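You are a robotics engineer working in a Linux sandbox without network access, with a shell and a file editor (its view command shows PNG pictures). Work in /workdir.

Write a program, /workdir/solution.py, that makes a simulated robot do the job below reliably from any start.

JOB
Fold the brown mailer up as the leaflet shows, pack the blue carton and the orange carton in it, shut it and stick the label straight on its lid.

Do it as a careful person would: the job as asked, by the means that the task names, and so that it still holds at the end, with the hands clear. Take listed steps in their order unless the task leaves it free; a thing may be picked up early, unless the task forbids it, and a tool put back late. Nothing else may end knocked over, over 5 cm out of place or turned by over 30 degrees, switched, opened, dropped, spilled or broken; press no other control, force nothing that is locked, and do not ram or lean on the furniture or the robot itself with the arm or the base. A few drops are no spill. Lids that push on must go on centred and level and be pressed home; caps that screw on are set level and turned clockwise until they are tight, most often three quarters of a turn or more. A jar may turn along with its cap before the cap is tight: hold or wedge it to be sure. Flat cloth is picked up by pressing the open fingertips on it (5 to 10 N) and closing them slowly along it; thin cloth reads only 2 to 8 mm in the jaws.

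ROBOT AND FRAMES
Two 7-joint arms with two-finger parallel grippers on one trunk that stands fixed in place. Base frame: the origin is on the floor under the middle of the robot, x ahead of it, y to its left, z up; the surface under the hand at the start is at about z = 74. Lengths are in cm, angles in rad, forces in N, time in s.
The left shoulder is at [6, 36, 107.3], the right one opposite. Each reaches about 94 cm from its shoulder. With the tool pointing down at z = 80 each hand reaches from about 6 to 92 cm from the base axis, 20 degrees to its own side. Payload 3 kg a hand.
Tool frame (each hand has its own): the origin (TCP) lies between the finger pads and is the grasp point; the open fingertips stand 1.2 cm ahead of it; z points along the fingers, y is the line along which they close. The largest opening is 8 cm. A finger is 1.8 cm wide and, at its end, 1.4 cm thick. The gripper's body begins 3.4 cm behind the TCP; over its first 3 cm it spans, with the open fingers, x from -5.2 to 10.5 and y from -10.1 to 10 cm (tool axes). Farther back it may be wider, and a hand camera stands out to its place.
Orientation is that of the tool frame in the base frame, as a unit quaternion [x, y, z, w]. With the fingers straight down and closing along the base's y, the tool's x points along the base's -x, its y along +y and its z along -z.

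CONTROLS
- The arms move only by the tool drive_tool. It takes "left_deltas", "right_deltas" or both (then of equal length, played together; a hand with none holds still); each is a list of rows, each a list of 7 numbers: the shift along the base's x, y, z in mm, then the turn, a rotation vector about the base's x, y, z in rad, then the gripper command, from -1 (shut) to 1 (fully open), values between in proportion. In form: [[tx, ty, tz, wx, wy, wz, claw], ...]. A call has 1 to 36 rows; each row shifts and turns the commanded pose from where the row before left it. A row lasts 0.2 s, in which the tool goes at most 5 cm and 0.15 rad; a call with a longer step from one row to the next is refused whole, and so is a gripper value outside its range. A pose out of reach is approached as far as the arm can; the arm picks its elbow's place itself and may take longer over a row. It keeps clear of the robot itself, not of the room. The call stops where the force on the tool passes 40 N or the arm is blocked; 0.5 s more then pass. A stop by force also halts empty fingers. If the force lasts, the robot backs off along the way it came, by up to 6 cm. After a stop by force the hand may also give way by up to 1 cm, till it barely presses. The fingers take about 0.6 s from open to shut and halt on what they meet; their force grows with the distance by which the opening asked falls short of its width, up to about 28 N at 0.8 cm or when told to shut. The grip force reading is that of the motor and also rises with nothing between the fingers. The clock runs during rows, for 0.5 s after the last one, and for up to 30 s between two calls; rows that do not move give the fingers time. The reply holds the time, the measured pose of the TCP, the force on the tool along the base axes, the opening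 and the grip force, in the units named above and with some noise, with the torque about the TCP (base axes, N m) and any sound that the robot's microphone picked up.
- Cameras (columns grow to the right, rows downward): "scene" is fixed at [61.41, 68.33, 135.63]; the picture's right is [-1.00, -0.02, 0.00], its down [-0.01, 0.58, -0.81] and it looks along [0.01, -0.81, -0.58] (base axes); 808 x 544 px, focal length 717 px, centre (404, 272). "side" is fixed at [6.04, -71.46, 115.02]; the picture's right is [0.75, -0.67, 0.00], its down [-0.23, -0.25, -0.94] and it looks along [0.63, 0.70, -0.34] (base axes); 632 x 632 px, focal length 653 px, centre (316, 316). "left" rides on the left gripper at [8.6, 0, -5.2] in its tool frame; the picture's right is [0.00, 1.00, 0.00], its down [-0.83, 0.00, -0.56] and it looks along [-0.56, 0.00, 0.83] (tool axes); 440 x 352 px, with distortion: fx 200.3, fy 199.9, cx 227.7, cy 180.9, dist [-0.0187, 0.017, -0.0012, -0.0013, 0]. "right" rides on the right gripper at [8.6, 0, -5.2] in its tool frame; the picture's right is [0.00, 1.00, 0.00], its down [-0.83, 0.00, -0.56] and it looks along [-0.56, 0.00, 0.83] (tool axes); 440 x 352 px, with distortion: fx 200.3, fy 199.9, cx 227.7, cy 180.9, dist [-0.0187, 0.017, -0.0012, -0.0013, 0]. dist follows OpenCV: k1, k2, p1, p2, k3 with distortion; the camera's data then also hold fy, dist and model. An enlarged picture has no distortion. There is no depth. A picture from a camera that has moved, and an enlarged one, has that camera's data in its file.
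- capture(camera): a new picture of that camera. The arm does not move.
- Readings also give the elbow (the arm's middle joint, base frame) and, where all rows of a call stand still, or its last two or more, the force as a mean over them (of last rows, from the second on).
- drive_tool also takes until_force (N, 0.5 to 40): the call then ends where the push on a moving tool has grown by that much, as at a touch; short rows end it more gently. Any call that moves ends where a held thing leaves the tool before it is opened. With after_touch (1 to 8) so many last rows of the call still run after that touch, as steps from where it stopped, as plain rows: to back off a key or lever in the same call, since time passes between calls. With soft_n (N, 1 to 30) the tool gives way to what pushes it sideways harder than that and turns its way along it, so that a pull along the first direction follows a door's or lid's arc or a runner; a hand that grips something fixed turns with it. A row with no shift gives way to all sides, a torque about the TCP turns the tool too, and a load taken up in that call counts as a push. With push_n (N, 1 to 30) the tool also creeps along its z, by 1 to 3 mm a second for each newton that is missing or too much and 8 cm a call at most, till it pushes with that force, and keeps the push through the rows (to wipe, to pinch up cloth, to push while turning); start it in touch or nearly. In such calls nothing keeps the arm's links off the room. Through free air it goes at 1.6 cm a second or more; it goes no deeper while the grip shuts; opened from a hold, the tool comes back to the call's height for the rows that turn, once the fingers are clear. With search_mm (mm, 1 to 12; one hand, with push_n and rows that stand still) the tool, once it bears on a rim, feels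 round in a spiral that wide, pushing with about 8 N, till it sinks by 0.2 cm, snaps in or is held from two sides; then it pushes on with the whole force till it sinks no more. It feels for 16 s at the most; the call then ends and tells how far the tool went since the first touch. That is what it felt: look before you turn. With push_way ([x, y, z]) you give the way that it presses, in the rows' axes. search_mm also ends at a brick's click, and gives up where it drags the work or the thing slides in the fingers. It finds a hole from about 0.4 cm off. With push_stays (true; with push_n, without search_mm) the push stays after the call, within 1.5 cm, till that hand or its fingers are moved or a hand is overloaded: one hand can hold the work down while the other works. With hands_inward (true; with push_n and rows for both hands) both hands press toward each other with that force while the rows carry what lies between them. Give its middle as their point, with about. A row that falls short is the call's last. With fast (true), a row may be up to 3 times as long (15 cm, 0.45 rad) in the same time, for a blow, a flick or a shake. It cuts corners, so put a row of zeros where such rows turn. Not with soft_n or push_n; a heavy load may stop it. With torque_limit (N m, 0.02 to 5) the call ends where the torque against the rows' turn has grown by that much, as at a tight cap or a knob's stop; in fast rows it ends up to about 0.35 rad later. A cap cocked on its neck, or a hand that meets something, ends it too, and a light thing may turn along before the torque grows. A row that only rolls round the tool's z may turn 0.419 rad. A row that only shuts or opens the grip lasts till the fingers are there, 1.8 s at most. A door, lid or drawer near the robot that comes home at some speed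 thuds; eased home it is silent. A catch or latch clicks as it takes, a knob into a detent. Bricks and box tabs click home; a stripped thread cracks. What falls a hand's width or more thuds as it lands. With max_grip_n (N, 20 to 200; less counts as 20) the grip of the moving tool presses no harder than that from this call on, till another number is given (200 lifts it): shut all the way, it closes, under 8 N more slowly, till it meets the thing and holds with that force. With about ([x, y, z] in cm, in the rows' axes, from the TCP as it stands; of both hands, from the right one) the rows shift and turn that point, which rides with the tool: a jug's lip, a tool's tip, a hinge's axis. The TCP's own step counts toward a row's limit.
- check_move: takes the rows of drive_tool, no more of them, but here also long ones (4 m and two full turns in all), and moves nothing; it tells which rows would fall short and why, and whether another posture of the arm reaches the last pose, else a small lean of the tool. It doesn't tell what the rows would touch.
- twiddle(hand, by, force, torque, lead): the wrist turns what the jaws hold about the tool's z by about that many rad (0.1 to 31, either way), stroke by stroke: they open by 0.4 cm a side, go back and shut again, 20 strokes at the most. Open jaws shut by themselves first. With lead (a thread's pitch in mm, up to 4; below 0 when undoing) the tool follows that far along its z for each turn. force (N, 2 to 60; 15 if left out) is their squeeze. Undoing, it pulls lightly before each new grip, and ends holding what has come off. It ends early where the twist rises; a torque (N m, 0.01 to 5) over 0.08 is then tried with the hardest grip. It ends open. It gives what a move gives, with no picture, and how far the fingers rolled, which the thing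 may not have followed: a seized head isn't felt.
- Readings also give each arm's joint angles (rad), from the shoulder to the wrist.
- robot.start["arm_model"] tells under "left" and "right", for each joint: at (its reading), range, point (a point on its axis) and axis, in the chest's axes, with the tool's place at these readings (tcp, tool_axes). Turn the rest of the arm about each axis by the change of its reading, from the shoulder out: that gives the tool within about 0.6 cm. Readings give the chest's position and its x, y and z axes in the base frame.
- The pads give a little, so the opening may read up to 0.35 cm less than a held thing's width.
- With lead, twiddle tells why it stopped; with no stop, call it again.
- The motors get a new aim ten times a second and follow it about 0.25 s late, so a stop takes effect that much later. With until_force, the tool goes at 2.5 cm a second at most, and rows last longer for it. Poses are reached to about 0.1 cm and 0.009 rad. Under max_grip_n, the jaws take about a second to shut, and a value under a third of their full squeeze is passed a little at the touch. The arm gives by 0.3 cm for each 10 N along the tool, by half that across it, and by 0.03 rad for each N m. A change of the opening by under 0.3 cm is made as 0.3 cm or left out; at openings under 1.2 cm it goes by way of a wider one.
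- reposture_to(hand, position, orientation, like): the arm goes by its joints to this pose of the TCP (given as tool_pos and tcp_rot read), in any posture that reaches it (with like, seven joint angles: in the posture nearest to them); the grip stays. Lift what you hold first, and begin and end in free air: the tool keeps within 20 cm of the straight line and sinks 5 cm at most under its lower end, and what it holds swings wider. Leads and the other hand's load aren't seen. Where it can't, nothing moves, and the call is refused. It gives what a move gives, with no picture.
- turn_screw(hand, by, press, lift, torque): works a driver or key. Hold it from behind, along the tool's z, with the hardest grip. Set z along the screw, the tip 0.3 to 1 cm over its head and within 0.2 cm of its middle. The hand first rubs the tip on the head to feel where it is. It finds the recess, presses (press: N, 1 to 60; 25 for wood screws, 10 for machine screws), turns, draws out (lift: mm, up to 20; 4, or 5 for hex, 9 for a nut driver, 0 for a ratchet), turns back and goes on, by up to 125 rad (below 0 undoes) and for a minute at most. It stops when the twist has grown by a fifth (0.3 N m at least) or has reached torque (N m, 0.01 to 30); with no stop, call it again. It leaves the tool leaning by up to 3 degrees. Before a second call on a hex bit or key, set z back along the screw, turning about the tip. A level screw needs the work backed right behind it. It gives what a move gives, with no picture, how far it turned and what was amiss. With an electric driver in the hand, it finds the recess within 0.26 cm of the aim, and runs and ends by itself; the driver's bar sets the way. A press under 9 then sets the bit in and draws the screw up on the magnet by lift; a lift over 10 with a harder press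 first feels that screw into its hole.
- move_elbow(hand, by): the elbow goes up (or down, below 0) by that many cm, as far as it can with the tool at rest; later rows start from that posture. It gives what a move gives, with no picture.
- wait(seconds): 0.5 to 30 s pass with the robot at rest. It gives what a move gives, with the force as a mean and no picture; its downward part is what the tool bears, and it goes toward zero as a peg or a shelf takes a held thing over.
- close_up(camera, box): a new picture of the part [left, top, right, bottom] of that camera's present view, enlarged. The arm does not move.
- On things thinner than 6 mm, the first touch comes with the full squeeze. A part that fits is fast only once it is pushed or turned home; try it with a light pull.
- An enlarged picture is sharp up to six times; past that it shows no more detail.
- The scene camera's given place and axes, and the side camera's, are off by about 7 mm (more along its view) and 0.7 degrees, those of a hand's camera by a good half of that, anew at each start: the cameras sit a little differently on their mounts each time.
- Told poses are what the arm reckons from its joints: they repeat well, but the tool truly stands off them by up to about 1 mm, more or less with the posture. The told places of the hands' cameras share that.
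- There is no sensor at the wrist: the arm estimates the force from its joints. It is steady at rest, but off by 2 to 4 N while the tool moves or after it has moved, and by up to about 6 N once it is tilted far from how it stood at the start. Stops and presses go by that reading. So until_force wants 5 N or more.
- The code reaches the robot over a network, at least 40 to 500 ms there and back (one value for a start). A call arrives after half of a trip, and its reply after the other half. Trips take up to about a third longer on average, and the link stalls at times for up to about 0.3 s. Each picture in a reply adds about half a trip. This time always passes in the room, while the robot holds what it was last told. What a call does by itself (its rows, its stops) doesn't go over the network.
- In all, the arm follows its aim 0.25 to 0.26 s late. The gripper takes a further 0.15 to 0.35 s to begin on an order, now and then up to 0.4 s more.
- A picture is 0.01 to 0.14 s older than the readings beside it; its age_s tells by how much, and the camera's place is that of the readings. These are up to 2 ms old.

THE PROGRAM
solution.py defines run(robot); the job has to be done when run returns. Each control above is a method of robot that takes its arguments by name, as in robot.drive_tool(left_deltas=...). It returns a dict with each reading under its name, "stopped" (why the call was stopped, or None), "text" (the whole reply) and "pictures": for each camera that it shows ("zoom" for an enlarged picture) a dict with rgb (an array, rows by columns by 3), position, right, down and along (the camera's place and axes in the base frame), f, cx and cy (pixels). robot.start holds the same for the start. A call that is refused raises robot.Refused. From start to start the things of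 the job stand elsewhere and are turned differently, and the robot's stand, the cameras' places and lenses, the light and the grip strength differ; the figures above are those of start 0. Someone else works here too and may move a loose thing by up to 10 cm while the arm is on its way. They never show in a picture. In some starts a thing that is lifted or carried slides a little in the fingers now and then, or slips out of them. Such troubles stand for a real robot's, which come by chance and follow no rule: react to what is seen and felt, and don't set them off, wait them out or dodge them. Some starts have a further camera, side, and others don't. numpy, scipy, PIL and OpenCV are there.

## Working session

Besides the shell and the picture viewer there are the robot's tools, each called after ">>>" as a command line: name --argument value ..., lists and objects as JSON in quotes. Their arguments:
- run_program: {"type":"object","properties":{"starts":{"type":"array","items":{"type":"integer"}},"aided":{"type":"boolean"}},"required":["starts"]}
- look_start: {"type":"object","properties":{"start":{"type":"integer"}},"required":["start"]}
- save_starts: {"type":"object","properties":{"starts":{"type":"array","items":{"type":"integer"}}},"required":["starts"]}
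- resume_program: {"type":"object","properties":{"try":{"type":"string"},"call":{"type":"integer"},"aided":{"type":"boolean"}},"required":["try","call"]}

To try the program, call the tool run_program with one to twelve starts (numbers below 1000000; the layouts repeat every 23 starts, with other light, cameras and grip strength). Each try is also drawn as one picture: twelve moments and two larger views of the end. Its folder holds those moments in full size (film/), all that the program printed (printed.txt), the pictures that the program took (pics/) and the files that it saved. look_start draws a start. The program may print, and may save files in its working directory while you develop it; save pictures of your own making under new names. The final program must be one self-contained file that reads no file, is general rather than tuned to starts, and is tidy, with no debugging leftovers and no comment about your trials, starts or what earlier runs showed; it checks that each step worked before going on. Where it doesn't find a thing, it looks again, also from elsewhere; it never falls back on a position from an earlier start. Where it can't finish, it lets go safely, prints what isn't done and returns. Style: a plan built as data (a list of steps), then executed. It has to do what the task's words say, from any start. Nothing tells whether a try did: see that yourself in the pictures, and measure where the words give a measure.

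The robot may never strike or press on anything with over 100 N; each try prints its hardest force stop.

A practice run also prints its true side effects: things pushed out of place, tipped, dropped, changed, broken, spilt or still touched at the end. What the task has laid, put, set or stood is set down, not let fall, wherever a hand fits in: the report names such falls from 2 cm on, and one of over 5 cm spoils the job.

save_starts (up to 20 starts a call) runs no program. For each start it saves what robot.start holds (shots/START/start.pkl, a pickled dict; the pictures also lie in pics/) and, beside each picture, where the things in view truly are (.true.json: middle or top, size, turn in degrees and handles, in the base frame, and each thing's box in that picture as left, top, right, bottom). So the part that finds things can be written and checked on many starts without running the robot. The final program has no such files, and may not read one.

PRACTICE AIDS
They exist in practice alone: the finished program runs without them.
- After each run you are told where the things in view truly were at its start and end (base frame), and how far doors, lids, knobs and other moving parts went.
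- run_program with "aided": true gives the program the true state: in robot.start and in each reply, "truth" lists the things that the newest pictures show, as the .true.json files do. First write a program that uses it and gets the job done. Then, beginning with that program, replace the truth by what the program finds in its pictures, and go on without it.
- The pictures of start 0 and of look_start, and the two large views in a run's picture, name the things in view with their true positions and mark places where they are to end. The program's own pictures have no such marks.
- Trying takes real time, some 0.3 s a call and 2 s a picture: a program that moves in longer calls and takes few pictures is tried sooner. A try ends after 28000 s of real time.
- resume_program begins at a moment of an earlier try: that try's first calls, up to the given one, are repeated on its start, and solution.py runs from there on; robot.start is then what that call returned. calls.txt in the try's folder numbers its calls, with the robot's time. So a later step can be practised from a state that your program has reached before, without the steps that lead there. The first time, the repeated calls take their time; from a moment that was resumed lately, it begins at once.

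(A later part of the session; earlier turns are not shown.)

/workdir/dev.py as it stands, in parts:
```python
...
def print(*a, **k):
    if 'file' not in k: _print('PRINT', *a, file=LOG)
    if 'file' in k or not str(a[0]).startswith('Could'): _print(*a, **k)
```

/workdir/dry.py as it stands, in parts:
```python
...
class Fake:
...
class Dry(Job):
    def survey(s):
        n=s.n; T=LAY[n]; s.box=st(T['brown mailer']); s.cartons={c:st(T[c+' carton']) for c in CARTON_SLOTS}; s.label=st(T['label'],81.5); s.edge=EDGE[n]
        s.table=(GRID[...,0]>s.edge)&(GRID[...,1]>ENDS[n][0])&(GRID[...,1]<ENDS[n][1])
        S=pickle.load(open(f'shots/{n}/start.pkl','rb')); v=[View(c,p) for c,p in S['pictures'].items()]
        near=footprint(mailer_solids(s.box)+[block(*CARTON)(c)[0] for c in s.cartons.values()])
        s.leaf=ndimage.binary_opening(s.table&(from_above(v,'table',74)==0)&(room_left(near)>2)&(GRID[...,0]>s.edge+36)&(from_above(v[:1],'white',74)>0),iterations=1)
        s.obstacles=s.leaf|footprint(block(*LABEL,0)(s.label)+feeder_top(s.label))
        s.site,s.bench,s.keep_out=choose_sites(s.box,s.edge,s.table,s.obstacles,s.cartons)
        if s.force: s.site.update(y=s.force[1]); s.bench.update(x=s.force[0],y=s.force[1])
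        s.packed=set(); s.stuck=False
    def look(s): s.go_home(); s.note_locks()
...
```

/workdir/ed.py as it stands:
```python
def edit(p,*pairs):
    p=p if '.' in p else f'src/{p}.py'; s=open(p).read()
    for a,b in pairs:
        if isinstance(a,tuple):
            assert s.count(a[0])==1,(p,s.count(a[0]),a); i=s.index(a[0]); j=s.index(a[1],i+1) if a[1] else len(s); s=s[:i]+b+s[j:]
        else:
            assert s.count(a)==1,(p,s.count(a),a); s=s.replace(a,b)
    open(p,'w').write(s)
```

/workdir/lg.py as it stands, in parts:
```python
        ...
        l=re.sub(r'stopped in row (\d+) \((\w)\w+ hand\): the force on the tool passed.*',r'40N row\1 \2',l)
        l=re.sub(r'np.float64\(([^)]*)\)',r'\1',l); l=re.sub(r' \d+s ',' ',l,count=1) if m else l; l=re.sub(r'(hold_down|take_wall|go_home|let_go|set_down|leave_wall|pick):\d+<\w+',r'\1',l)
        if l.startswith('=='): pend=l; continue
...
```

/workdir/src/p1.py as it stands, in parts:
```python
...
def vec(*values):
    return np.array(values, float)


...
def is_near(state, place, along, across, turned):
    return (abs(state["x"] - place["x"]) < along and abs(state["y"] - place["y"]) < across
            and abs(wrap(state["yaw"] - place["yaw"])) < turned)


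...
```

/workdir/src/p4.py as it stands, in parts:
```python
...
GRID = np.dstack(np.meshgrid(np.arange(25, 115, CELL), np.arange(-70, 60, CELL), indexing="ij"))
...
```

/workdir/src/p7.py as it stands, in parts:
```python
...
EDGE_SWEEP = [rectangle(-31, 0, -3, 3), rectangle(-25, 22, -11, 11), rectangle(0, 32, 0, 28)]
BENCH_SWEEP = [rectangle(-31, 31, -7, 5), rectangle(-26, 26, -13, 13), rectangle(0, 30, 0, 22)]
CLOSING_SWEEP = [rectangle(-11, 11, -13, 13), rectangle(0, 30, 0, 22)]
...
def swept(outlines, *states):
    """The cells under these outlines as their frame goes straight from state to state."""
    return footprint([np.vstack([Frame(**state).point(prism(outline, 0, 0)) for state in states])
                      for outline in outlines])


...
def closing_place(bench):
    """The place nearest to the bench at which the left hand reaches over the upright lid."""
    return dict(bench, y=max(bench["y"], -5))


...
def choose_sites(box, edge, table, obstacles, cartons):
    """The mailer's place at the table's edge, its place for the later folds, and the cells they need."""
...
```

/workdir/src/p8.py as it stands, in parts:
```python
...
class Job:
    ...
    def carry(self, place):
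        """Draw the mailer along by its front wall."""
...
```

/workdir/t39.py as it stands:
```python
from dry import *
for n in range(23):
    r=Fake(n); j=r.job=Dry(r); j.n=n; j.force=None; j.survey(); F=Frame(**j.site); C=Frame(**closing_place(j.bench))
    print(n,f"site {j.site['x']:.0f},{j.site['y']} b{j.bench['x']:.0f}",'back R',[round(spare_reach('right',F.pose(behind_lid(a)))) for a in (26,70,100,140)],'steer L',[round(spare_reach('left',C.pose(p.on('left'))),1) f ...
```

```bash
cd /workdir && python3 - <<'EOF'
from ed import edit
edit('p7',(("def closing_place(bench):","def carton_keep_out"),'''def closing_place(site, bench, obstacles):
    """A free place near the bench at which the left hand reaches over the upright lid."""
    places = [dict(bench, x=max(site["x"], BENCH_DISTANCES[0]), y=max(bench["y"], y)) for y in (-5, -7, -9)]
    return min(places, key=lambda place: (swept(CLOSING_SWEEP, place) & obstacles).sum())


'''),
("for x in (57, 58.5, 61)}","for x in BENCH_DISTANCES}"),
("SPIN_CENTRE = vec(0, 6.3, 0)","BENCH_DISTANCES = (57, 58.5, 61)\nSPIN_CENTRE = vec(0, 6.3, 0)"),
('''            blocked = (on_the_way | swept(EDGE_SWEEP, site) | swept(BENCH_SWEEP, site, bench)
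                       | swept(CLOSING_SWEEP, closing_place(bench))) & obstacles
''','''            blocked = (on_the_way | swept(EDGE_SWEEP, site) | swept(BENCH_SWEEP, site, bench)) & obstacles
'''))
edit('p8',("self.table = self.obstacles = self.site = self.bench = self.keep_out = None","self.table = self.obstacles = self.keep_out = self.site = self.bench = self.closing = None"),
("        self.site, self.bench, self.keep_out = choose_sites(self.box, edge, self.table, self.obstacles, self.cartons)\n","        self.site, self.bench, self.keep_out = choose_sites(self.box, edge, self.table, self.obstacles, self.cartons)\n        self.closing = closing_place(self.site, self.bench, self.obstacles)\n"))
edit('p9',('''lambda: job.carry(closing_place(job.bench)),
             lambda: is_near(job.box, closing_place(job.bench), 2.5, 2.5, 7)),''','''lambda: job.carry(job.closing),
             lambda: is_near(job.box, job.closing, 2, 2.5, 7)),'''))
EOF
sed -i 's/        s.packed=set(); s.stuck=False/        s.closing=closing_place(s.site,s.bench,s.obstacles); s.packed=set(); s.stuck=False/' dry.py
sed -i 's/C=Frame(\*\*closing_place(j.bench))/C=Frame(**j.closing)/; s/b{j.bench\[.x.\]:.0f}"/b{j.bench['"'x'"']:.0f} c{j.closing['"'y'"']} {(swept(CLOSING_SWEEP,j.closing)\&j.obstacles).sum()}"/' t39.py; python3 t39.py | sed 's/np.float64//g; s/[()]//g' | cut -c1-75; cat dev.py; cat b.py
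```

```text
0 site 51,-8 b58 c-5 0 back R [15, 20, 22, 25] steer L [5.1, 4.1, 7.6, 11.6
1 site 46,2 b57 c2 0 back R [19, 24, 25, 26] steer L [8.8, 7.7, 11.4, 15.7,
2 site 50,-8 b58 c-5 0 back R [16, 21, 23, 26] steer L [5.1, 4.1, 7.6, 11.6
3 site 51,8 b58 c8 0 back R [13, 18, 19, 19] steer L [11.5, 10.4, 14.2, 18.
4 site 46,-8 b57 c-5 0 back R [20, 25, 27, 30] steer L [5.1, 4.1, 7.6, 11.6
5 site 51,-24 b58 c-7 0 back R [13, 17, 20, 26] steer L [4.0, 3.0, 6.5, 10.
6 site 56,-10 b58 c-5 0 back R [10, 15, 17, 21] steer L [5.1, 4.1, 7.6, 11.
7 site 50,-8 b58 c-5 0 back R [16, 21, 23, 26] steer L [5.1, 4.1, 7.6, 11.6
8 site 56,2 b58 c2 0 back R [10, 15, 16, 17] steer L [8.8, 7.7, 11.4, 15.7,
9 site 51,-24 b58 c-9 0 back R [13, 17, 20, 26] steer L [2.8, 1.9, 5.3, 9.1
10 site 56,10 b58 c10 0 back R [8, 13, 14, 14] steer L [12.3, 11.2, 15.0, 1
11 site 51,-8 b58 c-5 0 back R [15, 20, 22, 25] steer L [5.1, 4.1, 7.6, 11.
12 site 51,-14 b57 c-5 0 back R [15, 20, 21, 26] steer L [5.1, 4.1, 7.6, 11
13 site 51,-12 b58 c-5 0 back R [15, 20, 22, 26] steer L [5.1, 4.1, 7.6, 11
14 site 56,-8 b58 c-5 0 back R [10, 15, 17, 20] steer L [5.1, 4.1, 7.6, 11.
15 site 46,-4 b57 c-4 159 back R [20, 25, 26, 29] steer L [5.7, 4.7, 8.2, 1
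16 site 46,-14 b57 c-5 13 back R [19, 24, 26, 31] steer L [5.1, 4.1, 7.6, 1
17 site 56,6 b58 c6 0 back R [9, 14, 15, 16] steer L [10.6, 9.5, 13.3, 17.7
18 site 61,8 b61 c8 0 back R [4, 9, 10, 11] steer L [8.1, 7.1, 10.8, 15.4, 
19 site 46,-26 b58 c-9 0 back R [16, 21, 24, 31] steer L [2.8, 1.9, 5.3, 9.
20 site 51,-8 b58 c-5 0 back R [15, 20, 22, 25] steer L [5.1, 4.1, 7.6, 11.
21 site 56,-8 b57 c-5 0 back R [10, 15, 17, 20] steer L [5.1, 4.1, 7.6, 11.
22 site 51,8 b58 c8 0 back R [13, 18, 19, 19] steer L [11.5, 10.4, 14.2, 18

# ======================================================== development hooks (never in the final file)
import pickle, base64, zlib, sys, time, traceback
np.set_printoptions(precision=2, suppress=True, linewidth=220)
TRACE = open('trace.pk', 'wb')
LOG = open('log.txt', 'w', buffering=1)
def log(*a): print(*a, file=LOG)
LONG = {'front': 'front wall', 'back': 'back wall', 'lid': 'lid', 'tuck': 'tuck flap'}
SHORT = {'front': 'fw', 'back': 'bw', 'lid': 'l', 'tuck': 'tf'}
for _s in HANDS:
    for _k, _v, _a in (('front ear',) * 2 + ('fe',), ('back ear',) * 2 + ('be',), ('outer', 'outer wall', 'o'), ('top', 'wall top', 't'), ('inner', 'inner wall', 'i'), ('wing', 'lid wing', 'w')):
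        LONG[f'{_s} {_k}'] = f'{_s} {_v}'; SHORT[f'{_s} {_k}'] = _s[0].upper() + _a
class Spy:
    def __init__(s, robot):
        s.r, s.start, s.Refused, s.n, s.truth, s.said, s.pics = robot, robot.start, robot.Refused, 0, {}, {}, []
        s.note(robot.start)
    def note(s, r):
        s.t = r.get('t', getattr(s, 't', 0))
        for t in r.get('truth') or []: s.truth[t['name'].replace('brown mailer ', '')] = dict(t, t=s.t)
    def folds(s): return {k: s.truth[v]['now'] for k, v in LONG.items() if v in s.truth}
    def state(s, name, z=74):
        t = s.truth[name]; return dict(x=t['centre'][0], y=t['centre'][1], z=z, yaw=t['yaw'])
    def __getattr__(s, name):
        f = getattr(s.r, name)
        def g(**kw):
            s.n += 1; fr = sys._getframe(1); where = []
            while fr:
                if isinstance(fr.f_locals.get('self'), Job) and fr.f_code.co_name not in ('move', 'capture', '<listcomp>', '<dictcomp>'): where.append(f'{fr.f_code.co_name}:{fr.f_lineno}')
                fr = fr.f_back
            try: r = f(**kw)
            except s.Refused as e: log(s.n, 'REFUSED', where[:2], e); raise
            s.note(r); txt = ''
            pickle.dump(dict(n=s.n, where=where, kw=kw, r={k: v for k, v in r.items() if k not in ('pictures', 'truth', 'text')}), TRACE); TRACE.flush()
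            if name in ('capture', 'close_up'): s.pics.append((kw['camera'], next(iter(r['pictures'].values())), s.n))
            else:
                for h in HANDS:
                    if h + '_deltas' in kw or kw.get('hand') == h or np.linalg.norm(r[h + '_ft_force']) > 8:
                        txt += f" {h[0].upper()}{np.round(r[h + '_ft_force']).astype(int).tolist()}w{r[h + '_grip_width']:.1f}".replace(', ', ',')
            now = {SHORT[k]: round(v) for k, v in s.folds().items()}
            for k, a in (('brown mailer', 'M'), ('blue carton', 'B'), ('orange carton', 'O'), ('label', 'Lb')):
                if k in s.truth:
                    m = s.truth[k]; now[a] = f"({m['centre'][0]},{m['centre'][1]},{m['centre'][2] - 74:.1f},{m['yaw']:.0f}" + (f",t{m['tilt']}" if m.get('tilt') else '') + ')'
            ch = ' '.join(f'{k}={v}' for k, v in now.items() if s.said.get(k, 0) != v); s.said = now
            short = [l for l in r['text'].split('\n') if 'out of reach' in l]
            if txt or ch or name not in ('capture', 'close_up'):
                log(f"{s.n} {s.t:.0f}s {'<'.join(where[:2])}{txt} {ch}", *([f"STOP {r['stopped']}"] if r['stopped'] else []), *short, *([f"HEARD {r['heard']}"] if r.get('heard') else []))
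            if r['stopped'] and ('its limit' in r['stopped'] or 'blocked' in r['stopped']) and CFG.get('stoppics', 1):
                for c in ('scene', 'side'):
                    with suppress(s.Refused): s.r.capture(camera=c); s.n += 1
            return r
        return g
def err(s, t, per=360): return vec(s['x'] - t['x'], s['y'] - t['y'], wrap(s['yaw'] - t['yaw'], per))
def save(name, **d): open(name, 'wb').write(zlib.compress(pickle.dumps(d), 1))
KEEP = ('mounts', 'box', 'site', 'bench', 'label', 'cartons', 'table', 'edge', 'obstacles', 'keep_out', 'surveys')
class Dev(Job):
    def dump(s, tag, **more):
        r = s.robot; save(f'{tag}_{r.n:03d}.pk', pics=r.pics, truth=r.truth, mounts=s.mounts, step=getattr(s, 'title', ''), reading={k: v for k, v in s.arms.reading.items() if k != 'pictures'}, **more); r.pics = []
    def capture(s, camera):
        t0 = s.robot.t; view = Job.capture(s, camera)
        if sys._getframe(1).f_code.co_name in ('pick', 'find_again', 'take_label', 'stick_label'): s.dump('cap', expected=dict(s.box), cartons=s.cartons, label=s.label, t0=t0, where=sys._getframe(1).f_code.co_name)
        return view
    def survey(s):
        try: Job.survey(s)
        finally: s.dump('survey')
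        r = s.robot
        if 'brown mailer' in r.truth:
            log('SURVEY box', err(s.box, r.state('brown mailer')), *[err(s.cartons[c], r.state(c + ' carton'), 180) for c in s.cartons if c + ' carton' in r.truth], 'label', err(s.label, r.state('label')) if 'label' in r.truth else None)
        log('  site', s.site, 'bench', s.bench['x'])
    def confirm(s, *hands):
        r = s.robot; r.pics = []; expected = dict(s.box); t0 = r.t
        try: Job.confirm(s, *hands)
        finally:
            s.dump('conf', expected=expected, found=dict(s.box), t0=t0)
        if r.truth.get('brown mailer', {}).get('t', -1) >= t0:
            e = err(s.box, r.state('brown mailer'))
            if np.abs(e / [.3, .3, 1.5]).max() > 1: log('CONFIRM err', e)
            if CFG.get('truth', 0) and np.abs(e[:2]).max() > 1: raise Trouble('the mailer has moved')
    def look(s):
        r = s.robot; expected = dict(s.box); r.pics = []; t0 = r.t
        try: Job.look(s)
        finally:
            if CFG.get('scene', 1): s.capture('scene')
            s.dump('look', expected=expected, found=dict(s.box), t0=t0)
        if 'brown mailer' in r.truth:
            folds = {k: v for k, v in r.folds().items() if r.truth[LONG[k]]['t'] >= t0}; true = {**r.state('brown mailer'), **folds}
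            def show(k): d = s.box.get(k, 0) - true[k]; return f"{SHORT[k]}={true[k]:.0f}" + (f"({d:+.0f})" if abs(d) > 4 and not CFG.get('truth', 0) else '')
            log('LOOK', f'{r.t:.0f}s err', err(s.box, true), ' '.join(show(k) for k in folds if abs(true[k] - s.shown.get(k, 0)) > 2.5 or abs(s.box.get(k, 0) - true[k]) > 6)); s.shown = {**s.shown, **folds}
            if CFG.get('truth', 0): s.box.update(true)
        else: log('LOOK', f'{r.t:.0f}s', ' '.join(f'{SHORT.get(k, k)}={v:.{int(k in "xy")}f}' for k, v in s.box.items() if k not in s.locked and k != 'z' and (k in 'xy' or abs(v - s.shown.get(k, 0)) > 2.5))); s.shown = dict(s.box)
    shown = {}
    if CFG.get('truth', 0):
        def is_packed(s, c): return np.abs(Frame(**s.box).local_point(vec(*s.robot.truth[c + ' carton']['centre'])) - [0, 0, 1.4]).clip(0).dot([1 / 9, 1 / 5, 1]) < 1.3
        def label_is_on(s): return 'label' in s.robot.truth and np.linalg.norm(Frame(**s.box).local_point(vec(*s.robot.truth['label']['centre'])) - [3, 0, 5.6]) < 2
def run(robot):
    spy = Spy(robot)
    if 'left_tool_pos' not in spy.start: spy.start = {**robot.wait(seconds=.5), 'pictures': {}}
    job = Dev(spy); plan = make_plan(job); first = 0
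    if 'state' in CFG:
        st = pickle.loads(zlib.decompress(base64.b64decode(CFG['state']))); first = st['step']; spy.n = st['n'] + 1; spy.truth = {**st['truth'], **spy.truth}
        spy.said = {}; job.__dict__.update(st['job'])
        job.title = 'resume'; job.look()
        if 'after' in CFG: exec(CFG['after'], globals(), dict(job=job))
    for number, step in list(enumerate(plan))[first:CFG.get('upto', 99)]:
        job.title = step.title; log(f'== {number} {step.title} (call {spy.n})')
        save(f'state_{number:02d}.pk', step=number, n=spy.n, truth=spy.truth, job={k: v for k, v in job.__dict__.items() if k not in ('robot', 'arms', 'views')}, aim={h: tuple(p) for h, p in job.arms.aim.items()})
        try: carry_out(job, step._replace(tries=min(step.tries, CFG.get('tries', 99)) if step.tries <= 3 else step.tries))
        except Trouble as trouble:
            log('GAVE UP', step.title, trouble); print('GAVE UP', step.title, trouble); return
        except Exception: log(traceback.format_exc()); print('CRASH'); return
    save(f'state_{number + 1:02d}.pk', step=number + 1, n=spy.n, truth=spy.truth, job={k: v for k, v in job.__dict__.items() if k not in ('robot', 'arms', 'views')}, aim={h: tuple(p) for h, p in job.arms.aim.items()})
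    log('END', spy.t); print('END')
_print = print
def print(*a, **k):
    if 'file' not in k: _print('PRINT', *a, file=LOG)
    if 'file' in k or not str(a[0]).startswith('Could'): _print(*a, **k)
"""b.py [final] | [upto=N] [truth=0] [from=RUNDIR:STEP] [extra=file]"""
import sys,glob,base64,pickle,zlib,py_compile
src=''.join(open(f).read() for f in sorted(glob.glob('src/p*.py')))
cfg={}; extra=''
for a in sys.argv[1:]:
    if a=='final': cfg=None; break
    k,v=a.split('=',1)
    if k=='from':
        d,n=v.split(':'); d=glob.glob(f'runs/{d}*'); assert len(d)==1,d
        raw=open(f'{d[0]}/state_{int(n):02d}.pk','rb').read(); cfg['state']=base64.b64encode(raw).decode(); print('resume',d[0][5:],'call',pickle.loads(zlib.decompress(raw))['n'])
    elif k=='extra': extra=open(v).read()
    elif k=='after': cfg[k]=v
    else: cfg[k]=int(v)
if cfg is not None: src+=f'\nCFG={cfg!r}\n'+open('dev.py').read()+extra
open('solution.py','w').write(src); py_compile.compile('solution.py',doraise=True)
```

```bash
cd /workdir && cat > t43.py <<'EOF'
from dry import *
for n in (15,16,19,9):
    r=Fake(n); j=r.job=Dry(r); j.n=n; j.force=None; j.survey()
    L=GRID[j.leaf]; print(n,'leaf',L.min(0),L.max(0),'front pts',L[L[:,0]<L[:,0].min()+1][[0,-1]],j.site,j.bench['x'])
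    print('  bench blocked',(swept(BENCH_SWEEP,j.bench)&j.obstacles).sum(),[(y,[int((swept(CLOSING_SWEEP,dict(j.bench,x=x,y=y))&j.obstacles).sum()) for x in (55,57)]) for y in range(-9,12,3)])
EOF
python3 t43.py
```

```text
15 leaf [ 75.5 -39.5] [114.5  44.5] front pts [[ 75.5 -28. ]
 [ 76.  -22. ]] {'x': 45.7, 'y': -4, 'z': 74, 'yaw': -90} 57
  bench blocked 164 [(-9, [57, 159]), (-6, [57, 159]), (-3, [57, 159]), (0, [57, 159]), (3, [45, 139]), (6, [21, 93]), (9, [6, 54])]
16 leaf [ 77.5 -32.5] [110.   36.5] front pts [[ 77.5 -29. ]
 [ 78.  -28.5]] {'x': 45.7, 'y': -14, 'z': 74, 'yaw': -90} 57
  bench blocked 13 [(-9, [0, 13]), (-6, [0, 13]), (-3, [0, 13]), (0, [0, 9]), (3, [0, 0]), (6, [0, 0]), (9, [52, 52])]
19 leaf [ 87.5 -53.5] [114.5   3.5] front pts [[ 87.5 -33.5]
 [ 88.  -24. ]] {'x': 45.7, 'y': -26, 'z': 74, 'yaw': -90} 58.5
  bench blocked 12 [(-9, [0, 0]), (-6, [16, 16]), (-3, [140, 140]), (0, [331, 331]), (3, [495, 495]), (6, [629, 629]), (9, [669, 669])]
9 leaf [ 89.  -48.5] [114.5  14.5] front pts [[ 89.  -10.5]
 [ 89.5  -8.5]] {'x': 50.7, 'y': -24, 'z': 74, 'yaw': -90} 58.5
  bench blocked 5 [(-9, [0, 0]), (-6, [15, 37]), (-3, [50, 96]), (0, [96, 166]), (3, [192, 274]), (6, [300, 372]), (9, [408, 480])]
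```

View /workdir/shots/15/pics/000_scene.png

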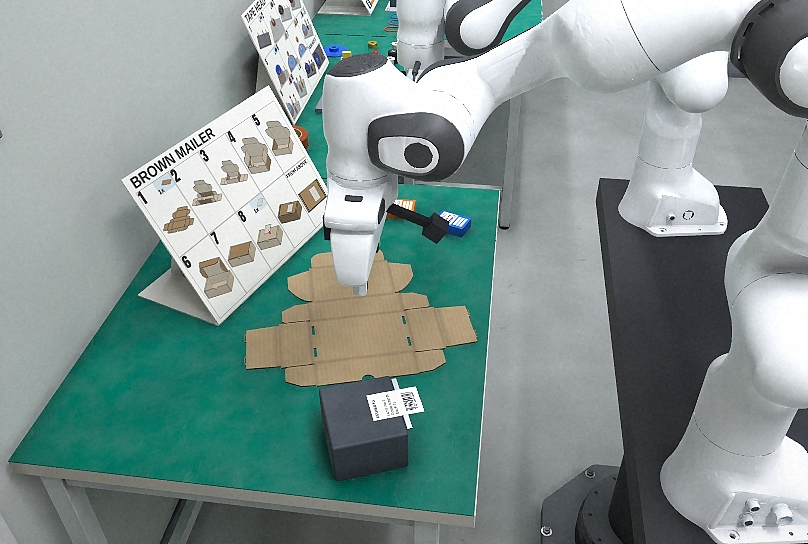

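```bash
cd /workdir && sed -i "s/KEEP = .*//" dev.py && python3 dry.py 0 2>&1 | head -30 | cut -c1-160; python3 b.py
```

```text
0 site 51,-8 bench 58 t=641 {'moveo': 1, 'slidem': 2} blocked 3
     ('fold the front wall up', 270, 'l', 'reach') (np.float64(0.5), 'q7')
     ('fold the front wall up', 272, 'l', 'reach') (np.float64(0.0), 'q7')
     ('fold the front wall up', 43, 'l', 'reach') (np.float64(1.0), 'q7')
     ('fold the right ears in', 327, 'arms') (1.1, 'bulge', 'bulge')
     ('fold the right ears in', 329, 'arms') (1.1, 'bulge', 'bulge')
     ('fold and lock the left', 391, 'arms') (-2.1, 'bulge', 'bulge')
     ('fold and lock the left', 392, 'arms') (-1.8, 'bulge', 'bulge')
     ('fold and lock the left', 361, 'arms') (-1.6, 'bulge', 'bulge')
     ('fold and lock the left', 414, 'arms') (-1.6, 'bulge', 'bulge')
     ('fold and lock the left', 415, 'arms') (-1.2, 'bulge', 'bulge')
     ('fold and lock the left', 417, 'arms') (-1.1, 'bulge', 'bulge')
     ('fold and lock the left', 418, 'arms') (-1.1, 'bulge', 'bulge')
     ('fold and lock the left', 419, 'arms') (-1.3, 'bulge', 'bulge')
     ('fold and lock the left', 407, 'arms') (-1.3, 'bulge', 'bulge')
     ('fold and lock the left', 408, 'arms') (-1.7, 'bulge', 'bulge')
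     ('fold and lock the left', 87, 'arms') (-1.2, 'bulge', 'bulge')
     ('fold and lock the left', 88, 'arms') (-1.4, 'bulge', 'bulge')
     ('fold and lock the righ', 391, 'arms') (0.2, 'bulge', 'bulge')
     ('fold and lock the righ', 392, 'arms') (1.0, 'bulge', 'bulge')
     ('fold and lock the righ', 361, 'arms') (-3.8, 'bulge', 'bulge')
     ('fold and lock the righ', 414, 'arms') (-4.8, 'bulge', 'bulge')
     ('fold and lock the righ', 415, 'arms') (-3.3, 'bulge', 'bulge')
     ('fold and lock the righ', 417, 'arms') (-3.8, 'bulge', 'bulge')
     ('fold and lock the righ', 418, 'arms') (-3.8, 'bulge', 'bulge')
     ('fold and lock the righ', 419, 'arms') (-3.7, 'bulge', 'bulge')
     ('fold and lock the righ', 407, 'arms') (-3.7, 'bulge', 'bulge')
     ('fold and lock the righ', 408, 'arms') (-2.6, 'bulge', 'bulge')
     ('fold and lock the righ', 87, 'arms') (-1.8, 'bulge', 'bulge')
     ('fold and lock the righ', 88, 'arms') (-2.0, 'bulge', 'bulge')
```

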